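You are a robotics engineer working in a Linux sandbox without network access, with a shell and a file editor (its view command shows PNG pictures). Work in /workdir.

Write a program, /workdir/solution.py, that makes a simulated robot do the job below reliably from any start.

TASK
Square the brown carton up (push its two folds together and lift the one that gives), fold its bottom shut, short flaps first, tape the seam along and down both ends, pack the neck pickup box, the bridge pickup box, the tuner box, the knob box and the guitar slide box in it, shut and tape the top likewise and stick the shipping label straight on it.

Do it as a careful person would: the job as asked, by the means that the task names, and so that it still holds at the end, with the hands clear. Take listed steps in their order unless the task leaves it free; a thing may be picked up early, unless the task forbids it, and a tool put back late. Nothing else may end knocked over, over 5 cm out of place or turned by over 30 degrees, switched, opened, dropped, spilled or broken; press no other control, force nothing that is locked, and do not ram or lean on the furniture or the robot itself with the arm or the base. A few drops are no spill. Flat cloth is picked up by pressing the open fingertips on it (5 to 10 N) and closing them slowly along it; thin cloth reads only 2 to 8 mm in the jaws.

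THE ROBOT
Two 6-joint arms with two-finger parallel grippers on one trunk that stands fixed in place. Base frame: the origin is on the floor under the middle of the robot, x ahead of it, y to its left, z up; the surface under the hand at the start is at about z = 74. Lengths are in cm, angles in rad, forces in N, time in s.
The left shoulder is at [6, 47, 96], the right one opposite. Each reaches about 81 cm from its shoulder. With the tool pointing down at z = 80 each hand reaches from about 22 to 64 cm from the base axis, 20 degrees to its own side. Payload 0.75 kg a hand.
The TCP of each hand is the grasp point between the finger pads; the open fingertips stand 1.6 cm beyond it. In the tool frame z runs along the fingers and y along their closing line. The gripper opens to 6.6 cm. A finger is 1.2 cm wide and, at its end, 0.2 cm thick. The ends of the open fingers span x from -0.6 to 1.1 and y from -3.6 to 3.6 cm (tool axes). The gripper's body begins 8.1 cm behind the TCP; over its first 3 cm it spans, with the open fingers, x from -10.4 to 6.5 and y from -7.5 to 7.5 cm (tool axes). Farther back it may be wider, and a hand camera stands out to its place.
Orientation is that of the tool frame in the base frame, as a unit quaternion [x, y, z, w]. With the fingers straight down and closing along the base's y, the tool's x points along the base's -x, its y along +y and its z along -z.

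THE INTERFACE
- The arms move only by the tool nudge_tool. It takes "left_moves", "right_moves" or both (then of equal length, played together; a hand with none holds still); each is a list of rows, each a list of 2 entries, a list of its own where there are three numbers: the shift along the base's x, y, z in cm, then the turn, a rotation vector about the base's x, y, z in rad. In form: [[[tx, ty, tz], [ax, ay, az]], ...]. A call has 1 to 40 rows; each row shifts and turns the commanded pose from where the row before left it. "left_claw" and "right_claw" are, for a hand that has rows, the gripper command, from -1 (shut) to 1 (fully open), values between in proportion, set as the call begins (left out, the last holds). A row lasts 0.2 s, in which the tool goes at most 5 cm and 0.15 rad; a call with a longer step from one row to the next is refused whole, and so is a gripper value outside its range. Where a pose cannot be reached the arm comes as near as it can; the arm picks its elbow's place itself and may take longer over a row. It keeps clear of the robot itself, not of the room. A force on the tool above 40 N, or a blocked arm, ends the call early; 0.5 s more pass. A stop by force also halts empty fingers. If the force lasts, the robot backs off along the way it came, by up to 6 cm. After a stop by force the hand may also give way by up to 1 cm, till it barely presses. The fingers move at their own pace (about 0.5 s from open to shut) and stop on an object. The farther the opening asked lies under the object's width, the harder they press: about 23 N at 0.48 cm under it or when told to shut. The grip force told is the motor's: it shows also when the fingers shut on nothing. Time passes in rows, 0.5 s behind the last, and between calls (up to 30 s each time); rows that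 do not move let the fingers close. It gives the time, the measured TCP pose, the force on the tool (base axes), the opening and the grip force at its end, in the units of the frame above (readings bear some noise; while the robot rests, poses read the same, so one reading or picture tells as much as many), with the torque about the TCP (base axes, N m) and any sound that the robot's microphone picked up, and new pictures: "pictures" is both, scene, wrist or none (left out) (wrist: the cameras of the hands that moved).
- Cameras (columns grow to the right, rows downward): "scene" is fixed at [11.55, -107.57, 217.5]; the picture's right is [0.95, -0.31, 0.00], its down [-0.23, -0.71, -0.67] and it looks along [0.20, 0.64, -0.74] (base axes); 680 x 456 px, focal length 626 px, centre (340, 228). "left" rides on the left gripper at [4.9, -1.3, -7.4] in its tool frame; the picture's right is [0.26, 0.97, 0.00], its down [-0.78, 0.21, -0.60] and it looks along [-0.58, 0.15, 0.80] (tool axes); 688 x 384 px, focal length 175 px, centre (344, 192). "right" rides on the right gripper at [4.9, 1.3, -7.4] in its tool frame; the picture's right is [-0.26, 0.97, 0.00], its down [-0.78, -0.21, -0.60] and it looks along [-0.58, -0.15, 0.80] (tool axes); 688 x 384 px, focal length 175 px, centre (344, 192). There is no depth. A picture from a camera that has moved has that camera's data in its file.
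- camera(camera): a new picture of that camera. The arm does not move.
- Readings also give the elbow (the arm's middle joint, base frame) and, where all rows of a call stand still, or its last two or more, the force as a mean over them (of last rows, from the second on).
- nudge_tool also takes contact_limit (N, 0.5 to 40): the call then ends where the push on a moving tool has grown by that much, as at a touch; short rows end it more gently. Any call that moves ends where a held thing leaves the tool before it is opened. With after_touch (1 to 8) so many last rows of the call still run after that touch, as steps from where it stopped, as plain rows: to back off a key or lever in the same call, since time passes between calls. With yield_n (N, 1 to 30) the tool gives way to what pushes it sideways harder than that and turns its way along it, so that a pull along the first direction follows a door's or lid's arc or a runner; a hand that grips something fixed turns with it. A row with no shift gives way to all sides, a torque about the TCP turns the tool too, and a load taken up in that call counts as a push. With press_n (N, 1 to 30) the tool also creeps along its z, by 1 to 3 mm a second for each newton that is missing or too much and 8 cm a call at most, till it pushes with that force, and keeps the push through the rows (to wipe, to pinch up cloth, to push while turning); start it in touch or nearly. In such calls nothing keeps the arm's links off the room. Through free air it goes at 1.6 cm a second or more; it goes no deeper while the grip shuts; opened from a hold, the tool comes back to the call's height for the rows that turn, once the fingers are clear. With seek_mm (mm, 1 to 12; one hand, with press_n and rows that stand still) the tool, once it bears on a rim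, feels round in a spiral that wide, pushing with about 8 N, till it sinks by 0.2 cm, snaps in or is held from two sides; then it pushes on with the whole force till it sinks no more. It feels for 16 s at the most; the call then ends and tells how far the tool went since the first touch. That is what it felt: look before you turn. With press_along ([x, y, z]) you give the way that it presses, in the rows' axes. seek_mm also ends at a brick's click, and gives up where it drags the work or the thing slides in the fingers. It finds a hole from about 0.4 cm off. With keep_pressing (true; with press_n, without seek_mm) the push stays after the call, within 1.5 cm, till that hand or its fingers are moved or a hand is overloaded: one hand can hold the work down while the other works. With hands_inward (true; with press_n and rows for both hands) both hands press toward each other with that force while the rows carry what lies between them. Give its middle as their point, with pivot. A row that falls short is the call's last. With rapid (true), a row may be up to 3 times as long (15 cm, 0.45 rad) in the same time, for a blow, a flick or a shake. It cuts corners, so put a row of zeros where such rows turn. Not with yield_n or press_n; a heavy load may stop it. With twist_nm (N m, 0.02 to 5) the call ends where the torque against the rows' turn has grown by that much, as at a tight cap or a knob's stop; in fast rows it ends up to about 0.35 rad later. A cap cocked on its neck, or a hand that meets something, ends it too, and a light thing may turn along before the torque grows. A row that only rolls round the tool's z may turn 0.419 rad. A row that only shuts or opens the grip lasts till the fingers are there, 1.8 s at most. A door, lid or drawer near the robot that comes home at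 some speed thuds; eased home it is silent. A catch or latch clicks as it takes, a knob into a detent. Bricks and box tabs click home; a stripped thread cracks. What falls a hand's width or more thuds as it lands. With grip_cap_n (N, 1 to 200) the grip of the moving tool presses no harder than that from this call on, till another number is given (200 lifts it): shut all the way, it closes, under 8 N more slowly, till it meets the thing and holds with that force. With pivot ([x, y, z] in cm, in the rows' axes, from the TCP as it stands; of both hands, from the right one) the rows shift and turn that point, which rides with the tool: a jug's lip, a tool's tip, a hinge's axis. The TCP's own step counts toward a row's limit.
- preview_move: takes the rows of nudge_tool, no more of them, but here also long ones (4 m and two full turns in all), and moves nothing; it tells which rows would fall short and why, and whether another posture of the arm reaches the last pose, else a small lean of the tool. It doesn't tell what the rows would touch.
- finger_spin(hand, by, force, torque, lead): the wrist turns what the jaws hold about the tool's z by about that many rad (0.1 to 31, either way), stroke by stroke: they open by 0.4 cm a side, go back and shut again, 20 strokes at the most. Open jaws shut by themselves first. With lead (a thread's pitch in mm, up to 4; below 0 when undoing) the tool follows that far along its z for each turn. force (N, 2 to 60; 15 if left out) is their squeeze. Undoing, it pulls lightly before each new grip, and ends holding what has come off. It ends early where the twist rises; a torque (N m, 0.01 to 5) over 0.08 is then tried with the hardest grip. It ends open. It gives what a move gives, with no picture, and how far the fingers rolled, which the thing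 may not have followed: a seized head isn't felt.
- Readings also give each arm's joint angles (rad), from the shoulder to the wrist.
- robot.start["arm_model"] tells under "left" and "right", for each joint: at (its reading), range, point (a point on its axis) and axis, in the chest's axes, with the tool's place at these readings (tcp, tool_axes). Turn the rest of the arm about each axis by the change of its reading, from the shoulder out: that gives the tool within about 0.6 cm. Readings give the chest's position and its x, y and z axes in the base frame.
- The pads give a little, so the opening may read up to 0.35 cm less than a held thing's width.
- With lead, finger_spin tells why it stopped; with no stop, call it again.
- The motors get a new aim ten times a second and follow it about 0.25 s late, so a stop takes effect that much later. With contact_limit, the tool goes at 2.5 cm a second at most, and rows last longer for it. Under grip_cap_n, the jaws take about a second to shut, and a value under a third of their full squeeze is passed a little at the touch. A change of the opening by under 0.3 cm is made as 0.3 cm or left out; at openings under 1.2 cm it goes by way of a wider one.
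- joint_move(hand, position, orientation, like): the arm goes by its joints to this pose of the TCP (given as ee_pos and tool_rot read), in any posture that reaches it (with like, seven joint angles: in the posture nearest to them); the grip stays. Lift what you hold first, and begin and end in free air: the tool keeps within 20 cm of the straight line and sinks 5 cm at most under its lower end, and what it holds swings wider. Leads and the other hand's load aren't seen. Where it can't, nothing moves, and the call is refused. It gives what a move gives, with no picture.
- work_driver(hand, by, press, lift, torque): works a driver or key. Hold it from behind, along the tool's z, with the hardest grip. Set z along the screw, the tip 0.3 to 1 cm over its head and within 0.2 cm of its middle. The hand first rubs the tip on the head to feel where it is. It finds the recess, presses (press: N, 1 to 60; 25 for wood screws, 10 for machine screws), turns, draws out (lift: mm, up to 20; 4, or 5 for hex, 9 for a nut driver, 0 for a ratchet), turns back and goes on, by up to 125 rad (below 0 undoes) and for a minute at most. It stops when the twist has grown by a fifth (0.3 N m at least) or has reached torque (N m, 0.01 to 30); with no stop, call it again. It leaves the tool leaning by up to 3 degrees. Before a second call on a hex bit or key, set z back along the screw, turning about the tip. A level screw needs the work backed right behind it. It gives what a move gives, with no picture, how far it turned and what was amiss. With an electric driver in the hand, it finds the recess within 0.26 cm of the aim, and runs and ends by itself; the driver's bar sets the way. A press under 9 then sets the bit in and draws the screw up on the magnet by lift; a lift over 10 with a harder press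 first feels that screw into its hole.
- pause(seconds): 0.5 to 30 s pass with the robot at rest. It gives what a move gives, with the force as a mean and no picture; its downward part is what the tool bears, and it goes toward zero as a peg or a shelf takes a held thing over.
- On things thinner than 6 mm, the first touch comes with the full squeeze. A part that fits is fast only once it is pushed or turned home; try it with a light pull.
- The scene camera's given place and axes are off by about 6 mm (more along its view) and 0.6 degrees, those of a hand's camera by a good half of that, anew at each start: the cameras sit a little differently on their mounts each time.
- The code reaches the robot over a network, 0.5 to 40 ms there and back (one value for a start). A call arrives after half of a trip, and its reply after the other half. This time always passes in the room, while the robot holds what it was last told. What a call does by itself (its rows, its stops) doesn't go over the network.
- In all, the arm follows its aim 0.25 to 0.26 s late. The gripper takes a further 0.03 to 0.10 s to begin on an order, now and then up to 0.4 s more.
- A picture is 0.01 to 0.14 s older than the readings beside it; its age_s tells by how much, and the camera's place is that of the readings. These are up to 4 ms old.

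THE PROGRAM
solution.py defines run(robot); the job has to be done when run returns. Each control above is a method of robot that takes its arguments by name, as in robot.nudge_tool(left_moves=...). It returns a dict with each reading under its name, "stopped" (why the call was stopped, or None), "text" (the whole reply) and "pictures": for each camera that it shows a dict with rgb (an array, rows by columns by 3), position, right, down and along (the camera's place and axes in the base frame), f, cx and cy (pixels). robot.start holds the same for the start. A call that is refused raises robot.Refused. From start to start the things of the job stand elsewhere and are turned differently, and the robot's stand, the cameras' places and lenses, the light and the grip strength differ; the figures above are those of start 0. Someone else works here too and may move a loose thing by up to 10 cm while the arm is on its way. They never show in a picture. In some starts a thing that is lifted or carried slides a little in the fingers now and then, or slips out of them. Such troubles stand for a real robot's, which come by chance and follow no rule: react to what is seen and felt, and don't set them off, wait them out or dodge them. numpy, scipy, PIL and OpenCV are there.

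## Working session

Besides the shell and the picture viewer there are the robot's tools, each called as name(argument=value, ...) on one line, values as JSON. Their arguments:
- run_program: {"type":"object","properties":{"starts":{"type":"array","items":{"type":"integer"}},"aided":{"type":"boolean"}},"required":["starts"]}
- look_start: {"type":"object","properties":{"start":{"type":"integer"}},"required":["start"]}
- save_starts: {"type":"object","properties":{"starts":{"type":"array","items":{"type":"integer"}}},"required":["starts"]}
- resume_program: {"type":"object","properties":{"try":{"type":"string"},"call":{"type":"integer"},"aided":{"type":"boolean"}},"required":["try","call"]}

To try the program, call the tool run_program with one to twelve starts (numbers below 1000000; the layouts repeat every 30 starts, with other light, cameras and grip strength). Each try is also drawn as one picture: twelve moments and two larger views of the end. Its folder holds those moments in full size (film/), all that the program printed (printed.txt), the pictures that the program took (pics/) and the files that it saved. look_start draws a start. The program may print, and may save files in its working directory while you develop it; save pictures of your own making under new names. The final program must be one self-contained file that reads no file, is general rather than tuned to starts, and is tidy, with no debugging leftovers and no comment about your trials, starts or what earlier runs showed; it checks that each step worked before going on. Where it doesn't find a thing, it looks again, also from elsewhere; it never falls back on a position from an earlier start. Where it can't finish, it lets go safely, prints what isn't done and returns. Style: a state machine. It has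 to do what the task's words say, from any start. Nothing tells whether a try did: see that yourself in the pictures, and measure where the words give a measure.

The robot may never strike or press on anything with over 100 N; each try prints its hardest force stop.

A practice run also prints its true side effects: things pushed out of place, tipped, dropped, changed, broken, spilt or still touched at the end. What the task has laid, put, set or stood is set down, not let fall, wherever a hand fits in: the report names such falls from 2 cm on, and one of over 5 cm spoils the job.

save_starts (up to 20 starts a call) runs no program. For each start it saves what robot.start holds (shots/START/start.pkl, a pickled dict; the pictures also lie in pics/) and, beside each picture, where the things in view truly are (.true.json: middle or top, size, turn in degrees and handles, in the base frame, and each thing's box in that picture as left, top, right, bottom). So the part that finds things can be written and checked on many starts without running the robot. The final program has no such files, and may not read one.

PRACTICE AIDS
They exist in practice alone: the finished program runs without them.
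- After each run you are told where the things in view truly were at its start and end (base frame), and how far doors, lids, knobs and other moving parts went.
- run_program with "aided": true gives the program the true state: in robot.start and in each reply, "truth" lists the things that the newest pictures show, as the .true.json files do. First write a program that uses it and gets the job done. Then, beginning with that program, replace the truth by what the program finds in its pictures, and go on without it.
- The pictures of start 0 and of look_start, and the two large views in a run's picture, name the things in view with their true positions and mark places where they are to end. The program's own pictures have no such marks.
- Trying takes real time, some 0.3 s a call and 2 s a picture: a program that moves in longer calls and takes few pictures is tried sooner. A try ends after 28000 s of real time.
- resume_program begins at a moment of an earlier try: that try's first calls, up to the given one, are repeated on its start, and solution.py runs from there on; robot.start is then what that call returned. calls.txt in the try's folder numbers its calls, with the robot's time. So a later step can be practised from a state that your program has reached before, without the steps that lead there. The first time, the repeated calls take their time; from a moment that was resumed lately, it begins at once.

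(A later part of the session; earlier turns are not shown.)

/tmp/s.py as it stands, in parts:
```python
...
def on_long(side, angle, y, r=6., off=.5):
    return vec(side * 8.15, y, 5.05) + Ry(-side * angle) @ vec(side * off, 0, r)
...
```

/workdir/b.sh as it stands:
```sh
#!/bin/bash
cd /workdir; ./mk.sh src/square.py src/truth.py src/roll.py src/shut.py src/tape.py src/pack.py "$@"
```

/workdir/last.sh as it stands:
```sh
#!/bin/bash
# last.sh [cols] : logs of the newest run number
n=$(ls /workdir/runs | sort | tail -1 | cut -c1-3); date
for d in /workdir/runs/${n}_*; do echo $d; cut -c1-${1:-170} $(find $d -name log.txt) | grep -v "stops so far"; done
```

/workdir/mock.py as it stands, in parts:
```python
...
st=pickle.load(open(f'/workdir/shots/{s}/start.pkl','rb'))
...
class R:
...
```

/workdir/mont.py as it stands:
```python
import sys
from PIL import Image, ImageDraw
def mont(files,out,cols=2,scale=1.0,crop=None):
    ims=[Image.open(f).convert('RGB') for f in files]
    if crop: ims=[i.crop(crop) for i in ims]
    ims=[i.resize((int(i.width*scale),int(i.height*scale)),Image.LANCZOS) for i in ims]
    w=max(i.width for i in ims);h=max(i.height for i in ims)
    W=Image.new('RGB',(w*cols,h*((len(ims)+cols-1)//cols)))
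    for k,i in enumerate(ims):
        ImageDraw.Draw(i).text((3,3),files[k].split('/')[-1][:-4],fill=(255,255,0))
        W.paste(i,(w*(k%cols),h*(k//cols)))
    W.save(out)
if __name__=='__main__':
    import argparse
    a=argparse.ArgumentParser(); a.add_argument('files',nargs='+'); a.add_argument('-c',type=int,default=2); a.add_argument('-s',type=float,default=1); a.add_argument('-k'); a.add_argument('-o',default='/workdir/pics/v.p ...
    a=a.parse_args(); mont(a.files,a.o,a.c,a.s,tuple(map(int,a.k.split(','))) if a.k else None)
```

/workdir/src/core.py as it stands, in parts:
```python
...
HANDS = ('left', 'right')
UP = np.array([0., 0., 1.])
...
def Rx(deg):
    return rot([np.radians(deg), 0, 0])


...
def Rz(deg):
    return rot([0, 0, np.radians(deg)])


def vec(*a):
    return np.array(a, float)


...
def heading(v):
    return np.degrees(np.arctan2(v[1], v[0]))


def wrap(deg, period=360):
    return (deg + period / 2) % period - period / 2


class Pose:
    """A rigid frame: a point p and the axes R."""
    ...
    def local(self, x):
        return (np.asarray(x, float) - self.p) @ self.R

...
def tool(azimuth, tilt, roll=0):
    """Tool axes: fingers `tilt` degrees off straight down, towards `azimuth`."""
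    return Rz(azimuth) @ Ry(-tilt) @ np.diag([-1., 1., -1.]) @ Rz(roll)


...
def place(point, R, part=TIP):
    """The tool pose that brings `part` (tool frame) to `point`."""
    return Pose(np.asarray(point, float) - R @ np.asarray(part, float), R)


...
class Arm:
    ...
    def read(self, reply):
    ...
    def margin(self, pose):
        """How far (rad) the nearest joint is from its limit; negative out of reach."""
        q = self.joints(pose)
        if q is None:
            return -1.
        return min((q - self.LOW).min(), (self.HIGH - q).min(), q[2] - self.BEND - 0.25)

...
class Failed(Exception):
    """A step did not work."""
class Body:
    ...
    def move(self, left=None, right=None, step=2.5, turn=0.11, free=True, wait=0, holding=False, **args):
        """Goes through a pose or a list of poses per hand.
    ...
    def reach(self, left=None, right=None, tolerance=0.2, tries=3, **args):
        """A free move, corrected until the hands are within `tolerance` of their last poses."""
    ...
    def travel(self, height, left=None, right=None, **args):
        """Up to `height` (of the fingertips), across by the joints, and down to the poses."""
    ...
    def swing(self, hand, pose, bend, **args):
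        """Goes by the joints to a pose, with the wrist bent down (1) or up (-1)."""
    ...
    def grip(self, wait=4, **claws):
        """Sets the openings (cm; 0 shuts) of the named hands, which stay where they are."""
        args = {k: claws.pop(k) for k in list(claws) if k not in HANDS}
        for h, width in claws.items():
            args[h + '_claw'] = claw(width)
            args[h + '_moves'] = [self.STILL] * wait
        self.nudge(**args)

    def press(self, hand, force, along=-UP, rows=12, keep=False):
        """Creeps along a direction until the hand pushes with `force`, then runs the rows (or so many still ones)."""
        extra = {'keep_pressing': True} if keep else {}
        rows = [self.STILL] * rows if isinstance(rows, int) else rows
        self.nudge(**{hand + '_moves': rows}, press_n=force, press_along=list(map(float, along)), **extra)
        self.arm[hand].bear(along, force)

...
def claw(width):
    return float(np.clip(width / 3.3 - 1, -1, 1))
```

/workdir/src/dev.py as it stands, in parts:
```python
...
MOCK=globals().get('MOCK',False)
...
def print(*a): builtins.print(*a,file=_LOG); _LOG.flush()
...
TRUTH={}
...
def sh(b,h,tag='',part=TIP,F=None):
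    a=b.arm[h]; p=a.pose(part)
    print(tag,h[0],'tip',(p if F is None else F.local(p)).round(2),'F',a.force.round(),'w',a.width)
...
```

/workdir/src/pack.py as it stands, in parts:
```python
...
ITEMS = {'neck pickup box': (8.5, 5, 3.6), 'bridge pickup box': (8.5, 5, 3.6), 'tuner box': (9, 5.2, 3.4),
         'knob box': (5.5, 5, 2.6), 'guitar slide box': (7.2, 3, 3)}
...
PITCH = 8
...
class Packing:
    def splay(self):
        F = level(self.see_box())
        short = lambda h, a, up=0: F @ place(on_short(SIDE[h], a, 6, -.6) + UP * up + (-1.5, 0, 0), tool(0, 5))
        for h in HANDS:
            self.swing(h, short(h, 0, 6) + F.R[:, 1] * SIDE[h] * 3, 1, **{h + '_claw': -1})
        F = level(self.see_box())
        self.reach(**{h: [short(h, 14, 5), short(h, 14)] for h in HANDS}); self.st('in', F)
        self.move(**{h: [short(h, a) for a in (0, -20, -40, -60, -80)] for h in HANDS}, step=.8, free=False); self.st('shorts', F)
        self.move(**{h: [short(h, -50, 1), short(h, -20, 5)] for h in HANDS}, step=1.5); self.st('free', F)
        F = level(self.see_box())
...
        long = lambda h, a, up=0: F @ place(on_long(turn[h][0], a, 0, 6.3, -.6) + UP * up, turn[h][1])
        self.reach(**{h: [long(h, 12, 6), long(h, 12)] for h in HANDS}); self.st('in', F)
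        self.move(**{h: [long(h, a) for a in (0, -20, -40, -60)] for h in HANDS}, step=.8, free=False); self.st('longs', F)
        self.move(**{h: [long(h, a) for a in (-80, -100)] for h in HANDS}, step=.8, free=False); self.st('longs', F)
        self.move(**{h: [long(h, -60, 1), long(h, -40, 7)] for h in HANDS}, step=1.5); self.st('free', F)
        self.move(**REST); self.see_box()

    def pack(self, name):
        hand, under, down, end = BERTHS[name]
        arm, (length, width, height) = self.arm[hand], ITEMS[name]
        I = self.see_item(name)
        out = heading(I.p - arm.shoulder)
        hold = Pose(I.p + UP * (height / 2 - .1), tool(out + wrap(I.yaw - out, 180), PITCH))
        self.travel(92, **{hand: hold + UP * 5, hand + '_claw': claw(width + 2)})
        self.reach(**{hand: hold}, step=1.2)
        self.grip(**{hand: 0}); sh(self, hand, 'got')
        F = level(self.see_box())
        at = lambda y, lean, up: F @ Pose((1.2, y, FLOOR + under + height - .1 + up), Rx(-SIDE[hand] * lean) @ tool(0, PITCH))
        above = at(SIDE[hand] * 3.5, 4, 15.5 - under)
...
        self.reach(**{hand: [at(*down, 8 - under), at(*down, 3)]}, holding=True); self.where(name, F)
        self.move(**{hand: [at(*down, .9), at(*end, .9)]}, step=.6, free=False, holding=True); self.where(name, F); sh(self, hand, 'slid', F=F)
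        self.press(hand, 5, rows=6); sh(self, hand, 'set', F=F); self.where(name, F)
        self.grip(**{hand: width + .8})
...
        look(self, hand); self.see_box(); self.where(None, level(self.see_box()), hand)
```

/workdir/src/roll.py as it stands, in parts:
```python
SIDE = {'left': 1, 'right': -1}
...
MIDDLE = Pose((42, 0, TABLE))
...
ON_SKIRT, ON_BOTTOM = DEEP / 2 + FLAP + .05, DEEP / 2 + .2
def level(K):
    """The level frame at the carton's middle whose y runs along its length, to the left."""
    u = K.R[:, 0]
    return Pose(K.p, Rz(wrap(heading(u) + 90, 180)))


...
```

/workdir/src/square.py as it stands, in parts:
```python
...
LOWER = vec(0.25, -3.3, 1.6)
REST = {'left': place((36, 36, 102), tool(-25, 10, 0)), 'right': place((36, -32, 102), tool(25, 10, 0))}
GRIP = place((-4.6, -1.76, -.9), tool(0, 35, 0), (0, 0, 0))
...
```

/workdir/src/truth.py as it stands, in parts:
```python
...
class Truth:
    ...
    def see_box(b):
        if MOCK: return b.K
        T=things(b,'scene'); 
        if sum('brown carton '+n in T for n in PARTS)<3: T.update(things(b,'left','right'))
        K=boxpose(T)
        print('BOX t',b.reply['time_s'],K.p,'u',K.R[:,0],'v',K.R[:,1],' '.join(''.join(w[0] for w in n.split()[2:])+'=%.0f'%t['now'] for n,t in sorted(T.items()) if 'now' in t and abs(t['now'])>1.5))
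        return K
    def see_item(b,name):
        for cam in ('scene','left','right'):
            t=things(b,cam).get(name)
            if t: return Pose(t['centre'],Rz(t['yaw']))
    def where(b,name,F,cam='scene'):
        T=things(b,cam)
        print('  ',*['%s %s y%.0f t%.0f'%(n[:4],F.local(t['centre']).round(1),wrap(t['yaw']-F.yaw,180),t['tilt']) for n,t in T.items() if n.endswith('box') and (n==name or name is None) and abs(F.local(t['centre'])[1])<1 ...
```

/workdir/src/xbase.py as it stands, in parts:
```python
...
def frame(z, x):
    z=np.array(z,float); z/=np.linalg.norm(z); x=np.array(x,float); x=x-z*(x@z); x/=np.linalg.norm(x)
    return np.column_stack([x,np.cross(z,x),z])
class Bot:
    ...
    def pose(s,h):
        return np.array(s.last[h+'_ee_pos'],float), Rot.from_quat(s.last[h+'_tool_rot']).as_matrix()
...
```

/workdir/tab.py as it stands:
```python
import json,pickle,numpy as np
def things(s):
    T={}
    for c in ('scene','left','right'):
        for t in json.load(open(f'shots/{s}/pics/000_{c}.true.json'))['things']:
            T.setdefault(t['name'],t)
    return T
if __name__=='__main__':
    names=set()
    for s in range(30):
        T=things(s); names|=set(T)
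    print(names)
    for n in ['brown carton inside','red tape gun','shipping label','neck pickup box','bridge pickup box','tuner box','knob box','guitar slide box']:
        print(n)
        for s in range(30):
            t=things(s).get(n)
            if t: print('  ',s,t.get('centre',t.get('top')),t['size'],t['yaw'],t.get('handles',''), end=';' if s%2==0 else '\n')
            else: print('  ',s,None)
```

View /workdir/pics/v.png

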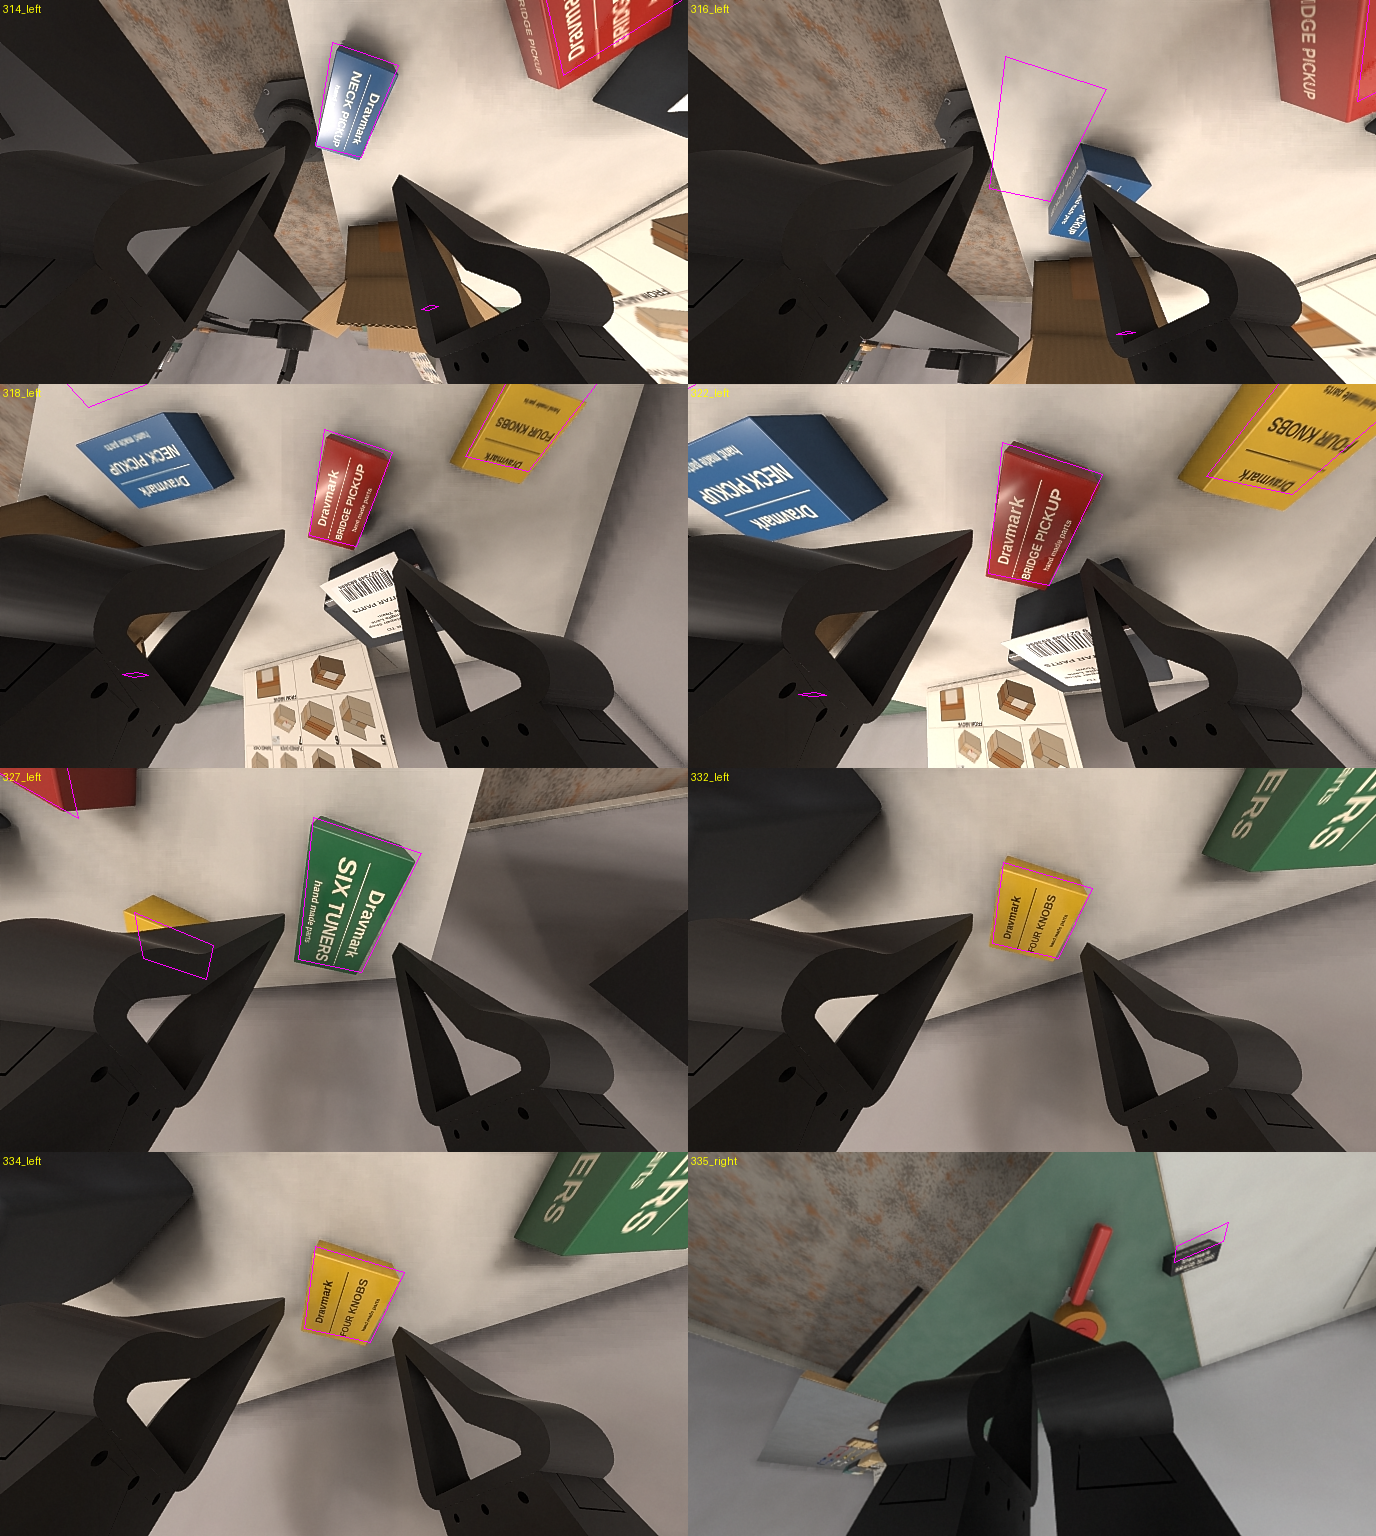

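```bash
cd /workdir && python3 - <<'E'
s=open('src/pack.py').read()
old=s[s.index("        I = self.see_item(name)"):s.index("        self.grip(**{hand: 0})")]
new='''        over = lambda I, out: Pose(I.p + UP * (height / 2 - .1), tool(out + wrap(I.yaw - out, 180), PITCH))
        I = self.see_item(name)
        hold = over(I, heading(I.p - arm.shoulder))
        self.travel(92, **{hand: hold + UP * 7, hand + '_claw': claw(width + 2)})
        for _ in range(4):
            self.reach(**{hand: hold + UP * 3.2}, step=1.5)
            was, I = I, self.see_item(name, hand)
            hold = over(I, heading(I.p - arm.shoulder))
            if np.linalg.norm(was.p - I.p) < .6:
                break
            self.move(**{hand: [arm.goal + UP * 2, hold + UP * 5]})
        self.move(**{hand: hold}, step=1)
'''
s=s.replace(old,new)
s=s.replace("        self.move(**REST); self.see_box()","        self.travel(95, **REST); self.see_box()")
s+='''
    def gather(self):
        F = level(self.see_box())
        turn = {'left': (-1, tool(-90, 44)), 'right': (1, tool(75, 46))}
        long = lambda h, a, off=.6, up=0, r=6.5: F @ place(on_long(turn[h][0], a, 0, r, off) + UP * up, turn[h][1])
        self.travel(94, **{h: long(h, -50, 0, 0, 11.5) for h in HANDS}, left_claw=-1, right_claw=-1)
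        self.reach(**{h: [long(h, -75, 0, 0, 10), long(h, -75, .6)] for h in HANDS}); self.st('under', F)
        self.move(**{h: [long(h, a) for a in (-50, -25)] for h in HANDS}, step=.8, free=False); self.st('-25', F)
        self.move(**{h: [long(h, a) for a in (0, 15)] for h in HANDS}, step=.8, free=False); self.st('15', F)
        self.move(**{h: [long(h, a) for a in (-10, -35)] for h in HANDS}, step=1.2); self.st('free', F)
        self.move(**{h: [long(h, a) for a in (0, 30)] for h in HANDS}, step=.8, free=False); self.st('30', F)
        self.move(**{h: [long(h, a) for a in (-10, -35)] for h in HANDS}, step=1.2); self.st('free', F)
'''
open('src/pack.py','w').write(s)
s=open('src/square.py').read()
s=s.replace("'right': place((36, -32, 102), tool(25, 10, 0))}","'right': place((34, -62, 100), tool(-28, 10, 0))}")
open('src/square.py','w').write(s)
s=open('src/truth.py').read()
s=s.replace("""    def see_item(b,name):
        for cam in ('scene','left','right'):""","""    def see_item(b,name,*cams):
        for cam in cams+('scene','left','right'):""")
open('src/truth.py','w').write(s)
E
cat > src/t1.py <<'E'
class Job(Truth,Squaring,Turning,Shutting,Carrying,Taping,Packing,Body): pass
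def run(robot):
    self=b=Job(robot); b.K=MIDDLE@Pose((0,0,ON_BOTTOM),Rz(-90))
    try:
        self.travel(95,right=REST['right'])
        for n in ITEMS:
            b.pack(n)
            if n=='knob box': b.travel(93,left=REST['left'])
        b.travel(93,right=REST['right'])
        b.gather()
    except (Failed,AssertionError) as e: print('FAILED',repr(e)); b.see_box()
E
./b.sh src/t1.py; LQ="[-0.3,0,1.7,0,1.2,0]" RQ="[0.3,0.3,1.5,0,0.8,0]" python3 mock.py 7
```

```text
mock ok 78 calls 154 s
```

resume_program(try="091_start7", call=260, aided=true)

```text
start 7: the program ran to its end; ended at 446 s after 32 calls; force stops 1, the hardest at 53 N; side effects: ship label is still touched; picture: runs/093_start7/film.png
truly, at the start (base frame, cm): neck pickup box middle [34.3, 33.8, 75.8], turned -113.0 degrees; brown carton inside top [44.3, 14.0, 82.3], turned -90.0 degrees; bridge pickup box middle [49.5, 39.4, 75.8], turned 130.0 degrees; tuner box middle [37.9, 51.3, 75.7], turned 65.0 degrees; knob box middle [52.6, 52.6, 75.3], turned -135.0 degrees; guitar slide box middle [56.0, -43.1, 75.5], turned 74.0 degrees; shipping label middle [59.3, 38.0, 81.5], turned -90.0 degrees; brown carton back bottom flap middle [39.7, -2.0, 75.1], turned to 0.0 degrees (shut 90.0, open 0.0); brown carton right bottom flap middle [40.1, -5.0, 74.5], turned to -0.0 degrees (shut 90.0, open 0.0); brown carton front bottom flap middle [39.7, 14.0, 74.2], turned to 0.0 degrees (shut 90.0, open 0.0); brown carton left bottom flap middle [40.1, 17.0, 74.8], turned to 0.0 degrees (shut 90.0, open 0.0); brown carton back wall middle [48.8, -2.0, 75.1], turned to 178.0 degrees (shut 90.0, open 0.0); brown carton right wall middle [48.8, -5.0, 74.5], turned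 to 2.0 degrees (shut 90.0, open 0.0); brown carton left wall middle [48.8, 17.0, 74.8], turned to 2.0 degrees (shut 90.0, open 0.0); brown carton back top flap middle [57.9, -2.0, 75.1], turned to 0.0 degrees (shut 90.0, open 0.0); brown carton right top flap middle [57.5, -5.0, 74.5], turned to -0.0 degrees (shut 90.0, open 0.0)
truly, at the end (base frame, cm): brown carton middle [49.3, 1.8, 79.2], turned -84.0 degrees; neck pickup box middle [43.3, -2.7, 76.5], turned 8.0 degrees; bridge pickup box middle [49.5, 39.4, 75.8], turned 130.0 degrees; tuner box middle [37.9, 51.3, 75.7], turned 65.0 degrees; knob box middle [52.6, 52.6, 75.3], turned -135.0 degrees; guitar slide box middle [56.0, -43.1, 75.5], turned 74.0 degrees; shipping label middle [59.3, 38.0, 81.5], turned -90.0 degrees; label feeder middle [61.9, 38.0, 77.7], turned -90.0 degrees; brown carton left top flap middle [39.8, 14.4, 87.2], turned to -35.7 degrees (shut 90.0, open 0.0); brown carton left wall middle [40.0, 12.1, 79.2], turned to 89.5 degrees (shut 90.0, open 0.0); red tape gun middle [52.1, -63.5, 76.9], turned -49.0 degrees; brown carton left bottom flap middle [40.5, 8.0, 74.5], turned to 89.7 degrees (shut 90.0, open 0.0); brown carton front top flap middle [52.0, 2.1, 87.3], turned to -42.0 degrees (shut 90.0, open 0.0); brown carton front bottom flap middle [45.3, 1.4, 74.2], turned to 90.0 degrees (shut 90.0, open 0.0); brown carton back bottom flap middle [37.1, 0.5, 74.2], turned to 90.0 degrees (shut 90.0, open 0.0); brown carton back wall middle [33.0, 0.1, 79.2], turned to 90.5 degrees (shut 90.0, open 0.0)
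truly, parts that move: brown carton back bottom flap turns from 90 (shut) to 0 (open) degrees: 0 at the start, 0 to 90 on the way, 90 at the end; brown carton right bottom flap turns from 90 (shut) to 0 (open) degrees: -0 at the start, -0 to 89.8 on the way, 89.8 at the end; brown carton front bottom flap turns from 90 (shut) to 0 (open) degrees: 0 at the start, 0 to 90.1 on the way, 90 at the end; brown carton left bottom flap turns from 90 (shut) to 0 (open) degrees: 0 at the start, 0 to 89.8 on the way, 89.7 at the end; brown carton back wall turns from 90 (shut) to 0 (open) degrees: 178 at the start, 90.5 to 178 on the way, 90.5 at the end; brown carton right wall turns from 90 (shut) to 0 (open) degrees: 2 at the start, 2 to 89.5 on the way, 89.5 at the end; brown carton left wall turns from 90 (shut) to 0 (open) degrees: 2 at the start, 2 to 89.5 on the way, 89.5 at the end; brown carton back top flap turns from 90 (shut) to 0 (open) degrees: 0 at the start, -49.6 to 0 on the way, -49.6 at the end
```

```bash
cd /workdir && cat > l.sh <<'E'
#!/bin/bash
/workdir/last.sh 230 | sed 's/ bbf=9.//; s/ bw=9.//; s/ fbf=9.//; s/ lbf=9.//; s/ lw=[89].//; s/ rbf=9.//; s/ rw=[89].//; s/ v \[[-0. ]*1\. *\]//; s/  */ /g; s/\[ /[/g'
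E
chmod +x l.sh; ./l.sh
```

```text
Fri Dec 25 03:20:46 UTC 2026
/workdir/runs/093_start7
got l tip [38.55 27.74 75.92] F [3. -2. 11.] w 4.95
BOX t 421.8 [41.16 1.01 79.24] u [0.11 -0.99 0. ] ftf=-42 ltf=-36
 neck [1.6 -1. 0.3] y1 t4
 neck [1.6 -3.3 -2.1] y2 t8
slid l tip [1.2 -3.63 -1.92] F [-10. 14. 2.] w 4.95
set l tip [1.32 -3.96 -2.41] F [-4. 6. 8.] w 4.95
 neck [1.7 -3.6 -2.6] y2 t9
BOX t 439.0 [41.15 0.97 79.23] u [0.1 -0.99 -0. ] btf=-50 ftf=-42 ltf=-36 rtf=-34
BOX t 439.0 [41.15 0.97 79.23] u [0.1 -0.99 -0. ] btf=-50 ftf=-42 ltf=-36 rtf=-34
 neck [1.8 -3.9 -2.7] y2 t0
STOP stopped in row 4 (left hand): the force on the tool passed its limit at 53 N (the readings
FAILED Failed('stopped in row 4 (left hand): the force on the tool passed its limit at 53 N (the readings are from after the stop); the commanded pose is now the measured one')
BOX t 445.8 [41.16 0.98 79.25] u [0.1 -0.99 0. ] ftf=-42 ltf=-36
```

```bash
cd /workdir && tail -8 runs/093_start7/calls.txt; ls runs/093_start7/pics/*.png | tail -5; ls runs/093_start7/film; python3 mont.py $(ls runs/093_start7/pics/*left.png | tail -2) $(ls runs/093_start7/pics/*scene.png | tail -1) runs/093_start7/film/11*.png -c 2; python3 - <<'E'
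from tab import things
import numpy as np
exec(open('/workdir/geo.py').read().split("if __name__")[0])
for s in range(30):
    T=things(s); L=T['shipping label']; F=Pose(L['centre'],Rz(L['yaw'])); o=[]
    for n,t in T.items():
        if n.endswith('box') and 'slide' not in n:
            c=F.local(t['centre'])
            if abs(c[0])<14 and -15<c[1]<17: o.append('%s %s %.0f'%(n[:4],c[:2].round(1),wrap(t['yaw']-L['yaw'],180)))
    print(s,L['centre'][:2],L['yaw'],o)
print(T.get('label feeder'))
E
```

```text
285 439.1 s camera
286 439.1 s camera
287 439.1 s camera
288 442.9 s nudge_tool
289 444.0 s nudge_tool
290 444.0 s camera
291 445.8 s nudge_tool
292 445.8 s camera
runs/093_start7/pics/336_scene.png
runs/093_start7/pics/337_left.png
runs/093_start7/pics/338_scene.png
runs/093_start7/pics/341_left.png
runs/093_start7/pics/343_scene.png
00_408s.png
01_408s.png
02_411s.png
03_422s.png
04_430s.png
05_433s.png
06_434s.png
07_439s.png
08_439s.png
09_439s.png
10_446s.png
11_446s.png
0 [62.1, 35.0] -97.0 []
1 [57.5, 40.7] -111.0 ['knob [  1.  -10.5] 9']
2 [59.9, 37.9] -86.0 ['brid [  3.3 -11. ] -13', 'tune [ -7.5 -13.5] 62']
3 [61.5, 40.8] -79.0 ['brid [  5.7 -11.6] -17']
4 [62.4, 34.3] -52.0 ['brid [-9.3 -9.8] -18']
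5 [62.7, 45.6] -87.0 ['brid [  5.9 -14.1] -78', 'knob [-10.4 -14.1] -47']
6 [54.3, 48.0] -90.0 ['brid [ -6.1 -12.2] -80']
7 [59.3, 38.0] -90.0 ['brid [-1.4 -9.8] 40']
8 [51.9, 43.7] -75.0 ['brid [  0.3 -10.9] 16']
9 [54.3, 38.0] -90.0 ['knob [12.4  7.4] -16']
10 [54.3, 38.0] -90.0 []
11 [59.3, 38.0] -90.0 ['brid [  4. -14.] 0']
12 [63.1, 42.3] -94.0 ['brid [ -0.4 -14.6] 56']
13 [55.0, 39.7] -83.0 ['tune [-10.8  -9.5] -62']
14 [54.3, 43.0] -90.0 ['brid [ 2.1 -9.8] 64', 'knob [11.3  5.8] 0']
15 [61.2, 36.5] -70.0 ['knob [-12.4  -9.8] -31']
16 [48.8, 47.1] -105.0 ['tune [ -2.3 -13.7] 14']
17 [59.3, 38.0] -90.0 ['brid [  7.8 -10.2] 53', 'knob [-12.9  -2.2] 78']
18 [56.4, 36.4] -93.0 ['brid [  3.2 -14.7] 28', 'tune [-12.5  -7.4] -62']
19 [60.9, 38.6] -72.0 ['tune [ -5.2 -11.1] 78']
20 [54.3, 43.0] -90.0 ['brid [  6.6 -13.3] -19']
21 [60.8, 36.9] -104.0 ['brid [  7.5 -10.5] -72']
22 [63.0, 36.4] -95.0 []
23 [58.5, 41.7] -77.0 ['brid [ -0.4 -14.5] 17', 'knob [-13.8   6.4] -38']
24 [62.5, 39.9] -119.0 ['neck [-10.7  -9.8] -58', 'knob [  8.4 -13.5] -73']
25 [62.6, 37.3] -105.0 ['knob [-13.3 -10.1] -52']
26 [58.7, 38.6] -88.0 ['brid [  4.8 -11.3] 83']
27 [64.3, 43.0] -90.0 ['knob [ 4.1 -8.9] -73']
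28 [57.9, 39.5] -71.0 ['knob [-11.   -9.2] -72']
29 [59.3, 38.0] -90.0 ['brid [10.5  8. ] -90']
None
```

View /workdir/pics/v.png

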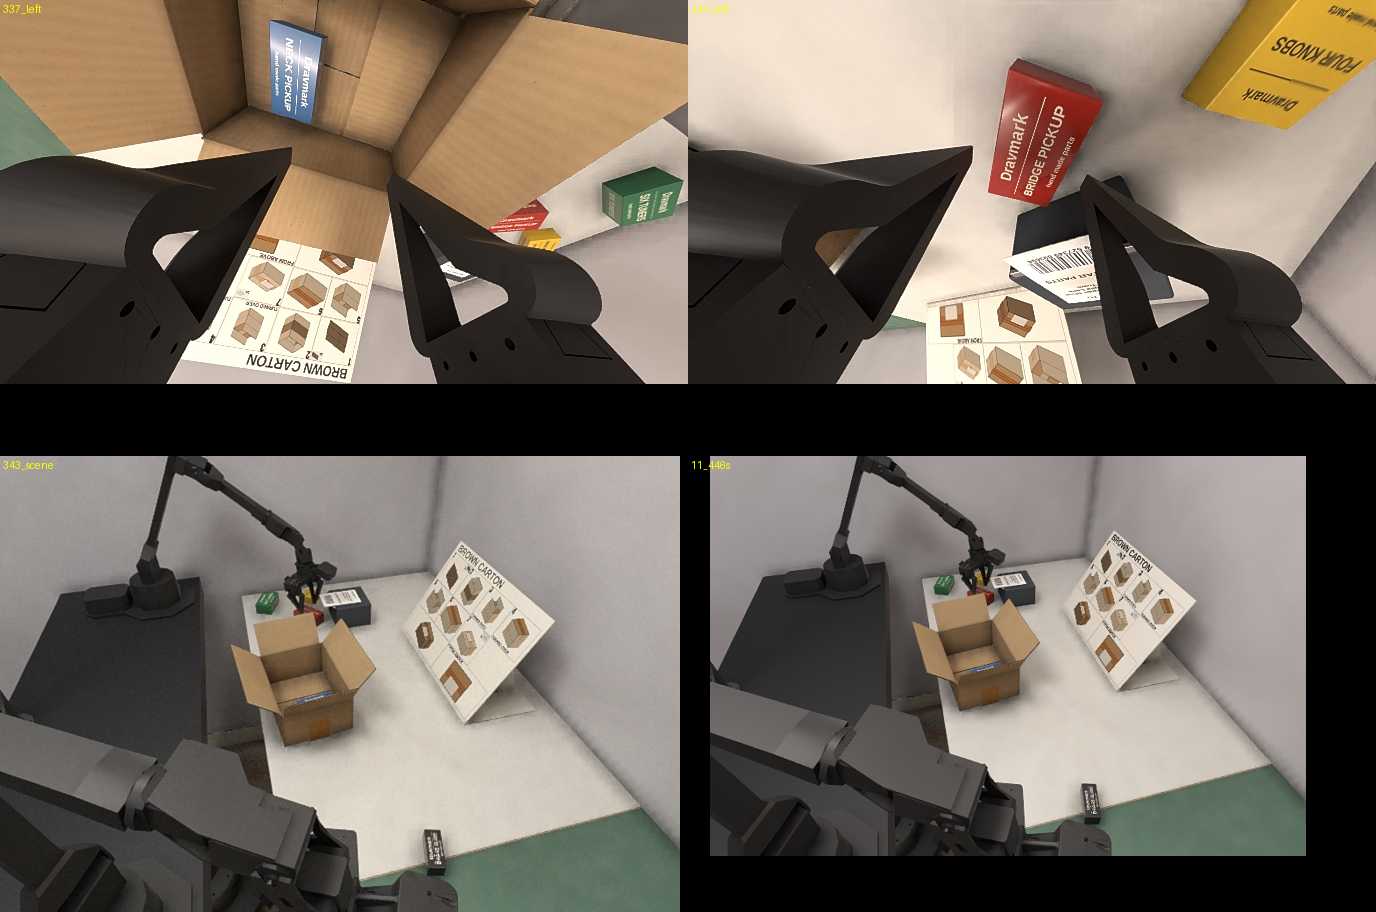

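```bash
cd /workdir && cat > src/pack.py <<'E'


FLOOR = -4.5
ITEMS = {'neck pickup box': (8.5, 5, 3.6), 'bridge pickup box': (8.5, 5, 3.6), 'tuner box': (9, 5.2, 3.4),
         'knob box': (5.5, 5, 2.6), 'guitar slide box': (7.2, 3, 3)}
# Per box: the hand, what it lies on, and (y, lean) where it goes down and where it ends.
BERTHS = {'neck pickup box': ('left', 0, (-1, 6), (-3.5, 10)), 'bridge pickup box': ('left', 0, (3.5, 0), (-1.5, 7)),
          'tuner box': ('left', 0, (5.3, -5), (4.8, -3)), 'knob box': ('left', 3.5, (4, 0), (4, 0)),
          'guitar slide box': ('right', 3.6, (-2, 0), (-2, 0))}
PITCH = 8


def grid(lo, hi, n):
    return np.stack(np.meshgrid(*[np.linspace(a, b, n) for a, b in zip(lo, hi)]), -1).reshape(-1, 3)


def hand_points(width):
    """Points on the outside of a hand, in the tool frame."""
    fingers = [(.25 + x * (.6 + 2.4 * t), s * (width / 2 + .2 + 3.4 * t), 1.6 - 9.7 * t)
               for t in np.linspace(0, 1, 14) for x in (-1, 0, 1) for s in (-1, 1)]
    return np.vstack([fingers, grid((-2.5, -7.5, -11), (2.5, 7.5, -8.1), 5), grid((-10.4, -2.5, -14), (7, 2.5, -8), 5)])


def clearance(points, frame, size):
    """The least distance of the points from a box."""
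    out = np.abs(frame.local(points)) - np.divide(size, 2)
    return (np.linalg.norm(np.maximum(out, 0), axis=1) + np.minimum(out.max(1), 0)).min()


def on_short(side, angle, r=6., off=.5):
    """A point just outside the left (1) or right (-1) short flap when it is folded by `angle`."""
    return vec(0, side * 11.15, 4.7) + Rx(side * angle) @ vec(0, side * off, r)


def back_off(pose, by):
    return pose - pose.R[:, 2] * by


class Packing:
    def splay(self):
        F = level(self.see_box())
        short = lambda h, a, up=0: F @ place(on_short(SIDE[h], a, 6, -.6) + UP * up + (-1.5, 0, 0), tool(0, 5))
        for h in HANDS:
            self.swing(h, short(h, 0, 6) + F.R[:, 1] * SIDE[h] * 3, 1, **{h + '_claw': -1})
        F = level(self.see_box())
        self.reach(**{h: [short(h, 14, 5), short(h, 14)] for h in HANDS}); self.st('in', F)
        self.move(**{h: [short(h, a) for a in (0, -20, -40, -60, -85)] for h in HANDS}, step=.8, free=False); self.st('shorts', F)
        self.move(**{h: [short(h, -50, 1), short(h, -20, 5)] for h in HANDS}, step=1.5); self.st('free', F)
        F = level(self.see_box())
        turn = {'left': (-1, tool(-90, 42)), 'right': (1, tool(75, 46))}
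        long = lambda h, a, up=0: F @ place(on_long(turn[h][0], a, -.8 * (h == 'right') * (a < -10), 6.3, -.6) + UP * up, turn[h][1])
        self.reach(**{h: [long(h, 12, 6), long(h, 12)] for h in HANDS}); self.st('in', F)
        self.move(**{h: [long(h, a) for a in (0, -20, -40, -60, -80, -100 - 8 * (h == 'right'))] for h in HANDS}, step=.8, free=False); self.st('longs', F)
        self.move(**{h: [long(h, -60, 1), long(h, -40, 7)] for h in HANDS}, step=1.5); self.st('free', F)
        self.travel(95, **REST); self.see_box()

    def plan_grasp(self, arm, item, size, obstacles):
        """The plainest grasp of a box that is in reach and clear of the obstacles: the tool pose and its pitch."""
        length, width, height = size
        points = hand_points(min(6.6, width + 2))
        out = heading(item.p - arm.shoulder)
        ways = [(turn, along, pitch, lean) for turn in (0, 180) for along in np.linspace(-1, 1, 5) * (length / 2 - 1.9)
                for pitch in (-4, 2, 8, 14, 20, 32, 45) for lean in range(-24, 25, 6)]
        best = None
        for turn, along, pitch, lean in ways:
            twist = abs(wrap(item.yaw + turn - out))
            cost = twist / 60 + along ** 2 / 2 + ((pitch - PITCH) / 6) ** 2 + (lean / 8) ** 2
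            if twist > 115 or best and cost > best[0]:
                continue
            hold = Pose(item.p, Rz(item.yaw + turn)) @ Pose((along, 0, height / 2 - .1 - abs(lean) / 40 - abs(pitch - PITCH) / 50),
                                                            Rx(lean) @ tool(0, pitch))
            if min(arm.margin(hold), arm.margin(hold + UP * 4), arm.margin(back_off(hold, 8))) < .08:
                continue
            swept = np.vstack([back_off(hold, by)(points) for by in (0, 2, 4)])
            cost += 15 * max(0, 1.4 - min(clearance(swept, *box) for box in obstacles)) ** 2 * 2
            if not best or cost < best[0]:
                best = cost, hold, pitch, along, lean
        if not best:
            raise Failed('a box is out of reach')
        print('grasp', best[0], best[2:])
        return best[1:3]

    def pack(self, name):
        hand, under, down, end = BERTHS[name]
        arm, (length, width, height) = self.arm[hand], ITEMS[name]
        obstacles = self.obstacles(name)
        I = self.see_item(name)
        hold, pitch = self.plan_grasp(arm, I, ITEMS[name], obstacles)
        self.travel(90, **{hand: back_off(hold, 8), hand + '_claw': claw(width + 2)})
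        for _ in range(4):
            self.reach(**{hand: back_off(hold, 3.5)}, step=1.5)
            was, I = I, self.see_item(name, hand)
            if np.linalg.norm(was.p - I.p) < .6:
                hold += I.p - was.p
                break
            hold, pitch = self.plan_grasp(arm, I, ITEMS[name], obstacles)
            self.move(**{hand: [back_off(arm.goal, 4.5), back_off(hold, 8)]})
        self.move(**{hand: hold}, step=1)
        self.grip(**{hand: 0}); sh(self, hand, 'got')
        self.move(**{hand: [hold + UP * 1.5, back_off(hold, 8)]}, holding=True)
        F = level(self.see_box())
        at = lambda y, lean, up: F @ Pose((1, y, FLOOR + under + height - .1 + up), Rx(-SIDE[hand] * lean) @ tool(0, PITCH))
        above = at(SIDE[hand] * 3.5, 4, 15.5 - under)
        self.travel(93.5, **{hand: above}, holding=True)
        self.reach(**{hand: [at(*down, 8 - under), at(*down, 4.5 - under / 2)]}, holding=True); self.where(name, F)
        self.move(**{hand: [at(*down, 1), at(*end, 1)]}, step=.6, free=False, holding=True); self.where(name, F); sh(self, hand, 'slid', F=F)
        self.press(hand, 5, rows=6); sh(self, hand, 'set', F=F)
        self.grip(**{hand: width + .8})
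        self.move(**{hand: [at(*end, 2.5), at(end[0] * .6, end[1], 8 - under), above]}, step=1.5)
        self.where(None, level(self.see_box()), hand)

    def gather(self):
        F = level(self.see_box())
        turn = {'left': (-1, tool(-90, 44)), 'right': (1, tool(75, 46))}
        long = lambda h, a, off=.6, up=0, r=6.5: F @ place(on_long(turn[h][0], a, 0, r, off) + UP * up, turn[h][1])
        self.travel(94, **{h: long(h, -50, 0, 0, 11.5) for h in HANDS}, left_claw=-1, right_claw=-1)
        self.reach(**{h: [long(h, -75, 0, 0, 10), long(h, -75, .6)] for h in HANDS}); self.st('under', F)
        self.move(**{h: [long(h, a) for a in (-50, -25)] for h in HANDS}, step=.8, free=False); self.st('-25', F)
        self.move(**{h: [long(h, a) for a in (0, 15)] for h in HANDS}, step=.8, free=False); self.st('15', F)
        self.move(**{h: [long(h, a) for a in (-10, -35)] for h in HANDS}, step=1.2); self.st('free', F)
        self.move(**{h: [long(h, a) for a in (0, 30)] for h in HANDS}, step=.8, free=False); self.st('30', F)
        self.move(**{h: [long(h, a) for a in (-10, -35)] for h in HANDS}, step=1.2); self.st('free', F)
E
cat >> src/truth.py <<'E'
    def obstacles(b,name):
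        things(b,'scene'); L=TRUTH['shipping label']; L=Pose(L['centre'],Rz(L['yaw']))
        O=[(L@Pose((0,0,-3.75)),(7.6,11.4,7.5)),(L@Pose((0,2.6,-3.75)),(12,11.8,7.5)),(level(b.see_box()),(29,33,22))]
        return O+[(Pose(t['centre'],Rz(t['yaw'])),t['size']) for n,t in TRUTH.items() if n.endswith('box') and n!=name]
E
python3 - <<'E'
s=open('/workdir/src/truth.py').read()
s=s.replace("        if MOCK: return b.K\n","        if MOCK: return b.K\n")
open('/workdir/src/truth.py','w').write(s)
E
sed -i "s/for n in ITEMS:/for n in list(ITEMS)[1:]:/" src/t1.py; ./b.sh src/t1.py; for s in $(seq 0 29); do echo -n "$s: "; LQ="[-0.3,0,1.7,0,1.2,0]" RQ="[0.3,0.3,1.5,0,0.8,0]" python3 mock.py $s | tr '\n' ' ' | sed 's/mock ok.*//'; grep grasp /tmp/mock/log.txt | sed 's/np.float64//g; s/grasp//; s/\(\.[0-9]\)[0-9]*/\1/g' | tr '\n' ' '; echo; done
```

```text
0:  1.0 (8, 0.0, 0)  1.1 (8, 0.0, 0)  0.3 (8, 0.0, 0)  0.6 (8, 0.0, 0) 
1:  1.4 (8, 0.0, 0)  0.3 (8, 0.0, 0)  14.2 (8, -0.8, 18)  0.2 (8, 0.0, 0) 
2:  4.3 (8, -2.3, 0)  0.3 (8, 0.0, 0)  1.3 (8, 0.0, 0)  0.5 (8, 0.0, 0) 
3:  1.6 (8, 0.0, 0)  0.3 (8, 0.0, 0)  0.6 (8, 0.0, 0)  0.8 (8, 0.0, 0) 
4:  0.9 (8, 0.0, 0)  0.7 (8, 0.0, 0)  1.2 (8, 0.0, 0)  0.1 (8, 0.0, 0) 
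5:  0.4 (8, 0.0, 0)  0.4 (8, 0.0, 0)  0.5 (8, 0.0, 0)  1.0 (8, 0.0, 0) 
6:  0.0 (8, 0.0, 0)  1.4 (8, 0.0, 0)  4.4 (8, 0.0, -12)  0.9 (8, 0.0, 0) 
7:  2.9 (14, -1.1, 0)  0.9 (8, 0.0, 0)  0.6 (8, 0.0, 0)  1.1 (8, 0.0, 0) 
8:  5.5 (14, -1.1, 12)  0.7 (8, 0.0, 0)  0.4 (8, 0.0, 0)  0.6 (8, 0.0, 0) 
9:  0.0 (8, 0.0, 0)  1.3 (8, 0.0, 0)  2.2 (8, 0.4, -6)  1.2 (8, 0.0, 0) 
10:  39.8 (32, -2.3, 6)  0.9 (8, 0.0, 0)  1.2 (8, 0.0, 0)  1.4 (8, 0.0, 0) 
11:  1.8 (8, 0.0, 0)  2.9 (8, 1.3, 6)  20.0 (2, 0.8, -18)  0.8 (8, 0.0, 0) 
12:  0.5 (8, 0.0, 0)  1.2 (8, 0.0, 0)  1.0 (8, 0.0, 0)  0.3 (8, 0.0, 0) 
13:  3.3 (8, 0.0, 12)  0.5 (8, 0.0, 0)  0.1 (8, 0.0, 0)  0.8 (8, 0.0, 0) 
14:  0.9 (8, -1.1, 0)  0.6 (8, 0.0, 0)  1.2 (8, 0.0, 0)  0.9 (8, 0.0, 0) 
15:  1.1 (8, 0.0, 0)  0.3 (8, 0.0, 0)  1.3 (8, 0.0, 0)  0.5 (8, 0.0, 0) 
16:  457.0 (45, -2.3, 12)  1.2 (8, 0.0, 0)  0.8 (8, 0.0, 0)  0.3 (8, 0.0, 0) 
17:  1.5 (8, -1.1, 6)  1.3 (8, 0.0, 0)  0.8 (8, 0.0, -6)  0.3 (8, 0.0, 0) 
18:  0.7 (8, 0.0, 0)  0.3 (8, 0.0, 0)  0.7 (8, 0.0, 0)  0.7 (8, 0.0, 0) 
19: mock: limit left ['pack:830', 'move:245'] [66.07 22.47 76.3 ] [-0.36  1.15  0.68 -0.11  1.    1.08] mock: limit left ['pack:831', 'grip:310'] [66.07 22.47 76.3 ] [-0.36  1.15  0.68 -0.11  1.    1.08]  1.4 (8, 0.0, 0)  0.2 (8, 0.0, 0)  4.2 (14, 0.4, 12)  0.4 (8, 0.0, 0) 
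20:  1.4 (8, 0.0, 0)  0.8 (8, 0.0, 0)  0.8 (8, 0.0, 0)  0.5 (8, 0.0, 0) 
21:  0.3 (8, 0.0, 0)  0.8 (8, 0.0, 0)  1.1 (8, 0.0, 0)  0.7 (8, 0.0, 0) 
22:  1.1 (8, 0.0, 0)  0.2 (8, 0.0, 0)  0.3 (8, 0.0, 0)  0.2 (8, 0.0, 0) 
23:  0.7 (8, 0.0, 0)  0.8 (8, 0.0, 0)  0.9 (8, 0.0, 0)  0.0 (8, 0.0, 0) 
24:  1.4 (8, 0.0, 0)  1.4 (8, 0.0, 0)  0.0 (8, 0.0, 0)  0.1 (8, 0.0, 0) 
25:  0.3 (8, 0.0, 0)  1.3 (8, 0.0, 0)  0.2 (8, 0.0, 0)  0.9 (8, 0.0, 0) 
26:  0.2 (8, 0.0, 0)  0.9 (8, 0.0, 0)  0.6 (8, 0.0, 0)  1.2 (8, 0.0, 0) 
27:  1.1 (8, 0.0, 0)  0.4 (8, 0.0, 0)  0.4 (8, 0.0, 0)  0.1 (8, 0.0, 0) 
28:  1.3 (8, 0.0, -6)  1.4 (8, 0.0, 0)  0.6 (8, 0.0, 0)  0.4 (8, 0.0, 0) 
29:  51.3 (20, -2.3, 18)  0.0 (8, 0.0, 0)  0.3 (8, 0.0, 0)  0.6 (8, 0.0, 0) 
```

resume_program(try="093_start7", call=285, aided=true)

```text
start 7: the program ran to its end; ended at 552 s after 94 calls; force stops 0; side effects: none; picture: runs/094_start7/film.png
truly, at the start (base frame, cm): neck pickup box middle [34.3, 33.8, 75.8], turned -113.0 degrees; brown carton inside top [44.3, 14.0, 82.3], turned -90.0 degrees; bridge pickup box middle [49.5, 39.4, 75.8], turned 130.0 degrees; tuner box middle [37.9, 51.3, 75.7], turned 65.0 degrees; knob box middle [52.6, 52.6, 75.3], turned -135.0 degrees; guitar slide box middle [56.0, -43.1, 75.5], turned 74.0 degrees; shipping label middle [59.3, 38.0, 81.5], turned -90.0 degrees; brown carton back bottom flap middle [39.7, -2.0, 75.1], turned to 0.0 degrees (shut 90.0, open 0.0); brown carton right bottom flap middle [40.1, -5.0, 74.5], turned to -0.0 degrees (shut 90.0, open 0.0); brown carton front bottom flap middle [39.7, 14.0, 74.2], turned to 0.0 degrees (shut 90.0, open 0.0); brown carton left bottom flap middle [40.1, 17.0, 74.8], turned to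 0.0 degrees (shut 90.0, open 0.0); brown carton back wall middle [48.8, -2.0, 75.1], turned to 178.0 degrees (shut 90.0, open 0.0); brown carton right wall middle [48.8, -5.0, 74.5], turned to 2.0 degrees (shut 90.0, open 0.0); brown carton left wall middle [48.8, 17.0, 74.8], turned to 2.0 degrees (shut 90.0, open 0.0); brown carton back top flap middle [57.9, -2.0, 75.1], turned to 0.0 degrees (shut 90.0, open 0.0); brown carton right top flap middle [57.5, -5.0, 74.5], turned to -0.0 degrees (shut 90.0, open 0.0)
truly, at the end (base frame, cm): brown carton middle [49.3, 1.8, 79.2], turned -84.0 degrees; neck pickup box middle [44.1, -6.0, 76.5], turned 8.0 degrees; brown carton inside top [41.2, 1.0, 74.8], turned -84.0 degrees; bridge pickup box middle [43.8, -0.3, 76.4], turned -175.0 degrees; tuner box middle [42.0, 6.1, 76.4], turned 7.0 degrees; knob box middle [42.3, 5.1, 79.4], turned -173.0 degrees; guitar slide box middle [42.4, -1.3, 79.8], turned 7.0 degrees; shipping label middle [59.3, 38.0, 81.5], turned -90.0 degrees; brown carton left top flap middle [39.8, 14.4, 87.2], turned to -35.6 degrees (shut 90.0, open 0.0); red tape gun middle [52.1, -63.5, 76.9], turned -49.0 degrees; brown carton left wall middle [40.0, 12.1, 79.2], turned to 89.5 degrees (shut 90.0, open 0.0); label feeder middle [61.9, 38.0, 77.7], turned -90.0 degrees; brown carton back top flap middle [30.0, -0.3, 86.9], turned to -49.6 degrees (shut 90.0, open 0.0); brown carton left bottom flap middle [40.5, 8.0, 74.5], turned to 89.7 degrees (shut 90.0, open 0.0); brown carton front top flap middle [52.0, 2.1, 87.3], turned to -42.0 degrees (shut 90.0, open 0.0); brown carton back wall middle [33.0, 0.1, 79.2], turned to 90.5 degrees (shut 90.0, open 0.0)
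truly, parts that move: brown carton back bottom flap turns from 90 (shut) to 0 (open) degrees: 0 at the start, 0 to 90 on the way, 90 at the end; brown carton right bottom flap turns from 90 (shut) to 0 (open) degrees: -0 at the start, -0 to 89.8 on the way, 89.7 at the end; brown carton front bottom flap turns from 90 (shut) to 0 (open) degrees: 0 at the start, 0 to 90.1 on the way, 90 at the end; brown carton left bottom flap turns from 90 (shut) to 0 (open) degrees: 0 at the start, 0 to 89.8 on the way, 89.7 at the end; brown carton back wall turns from 90 (shut) to 0 (open) degrees: 178 at the start, 90.5 to 178 on the way, 90.5 at the end; brown carton right wall turns from 90 (shut) to 0 (open) degrees: 2 at the start, 2 to 89.5 on the way, 89.5 at the end; brown carton left wall turns from 90 (shut) to 0 (open) degrees: 2 at the start, 2 to 89.5 on the way, 89.5 at the end; brown carton back top flap turns from 90 (shut) to 0 (open) degrees: 0 at the start, -49.6 to 0 on the way, -49.6 at the end
```

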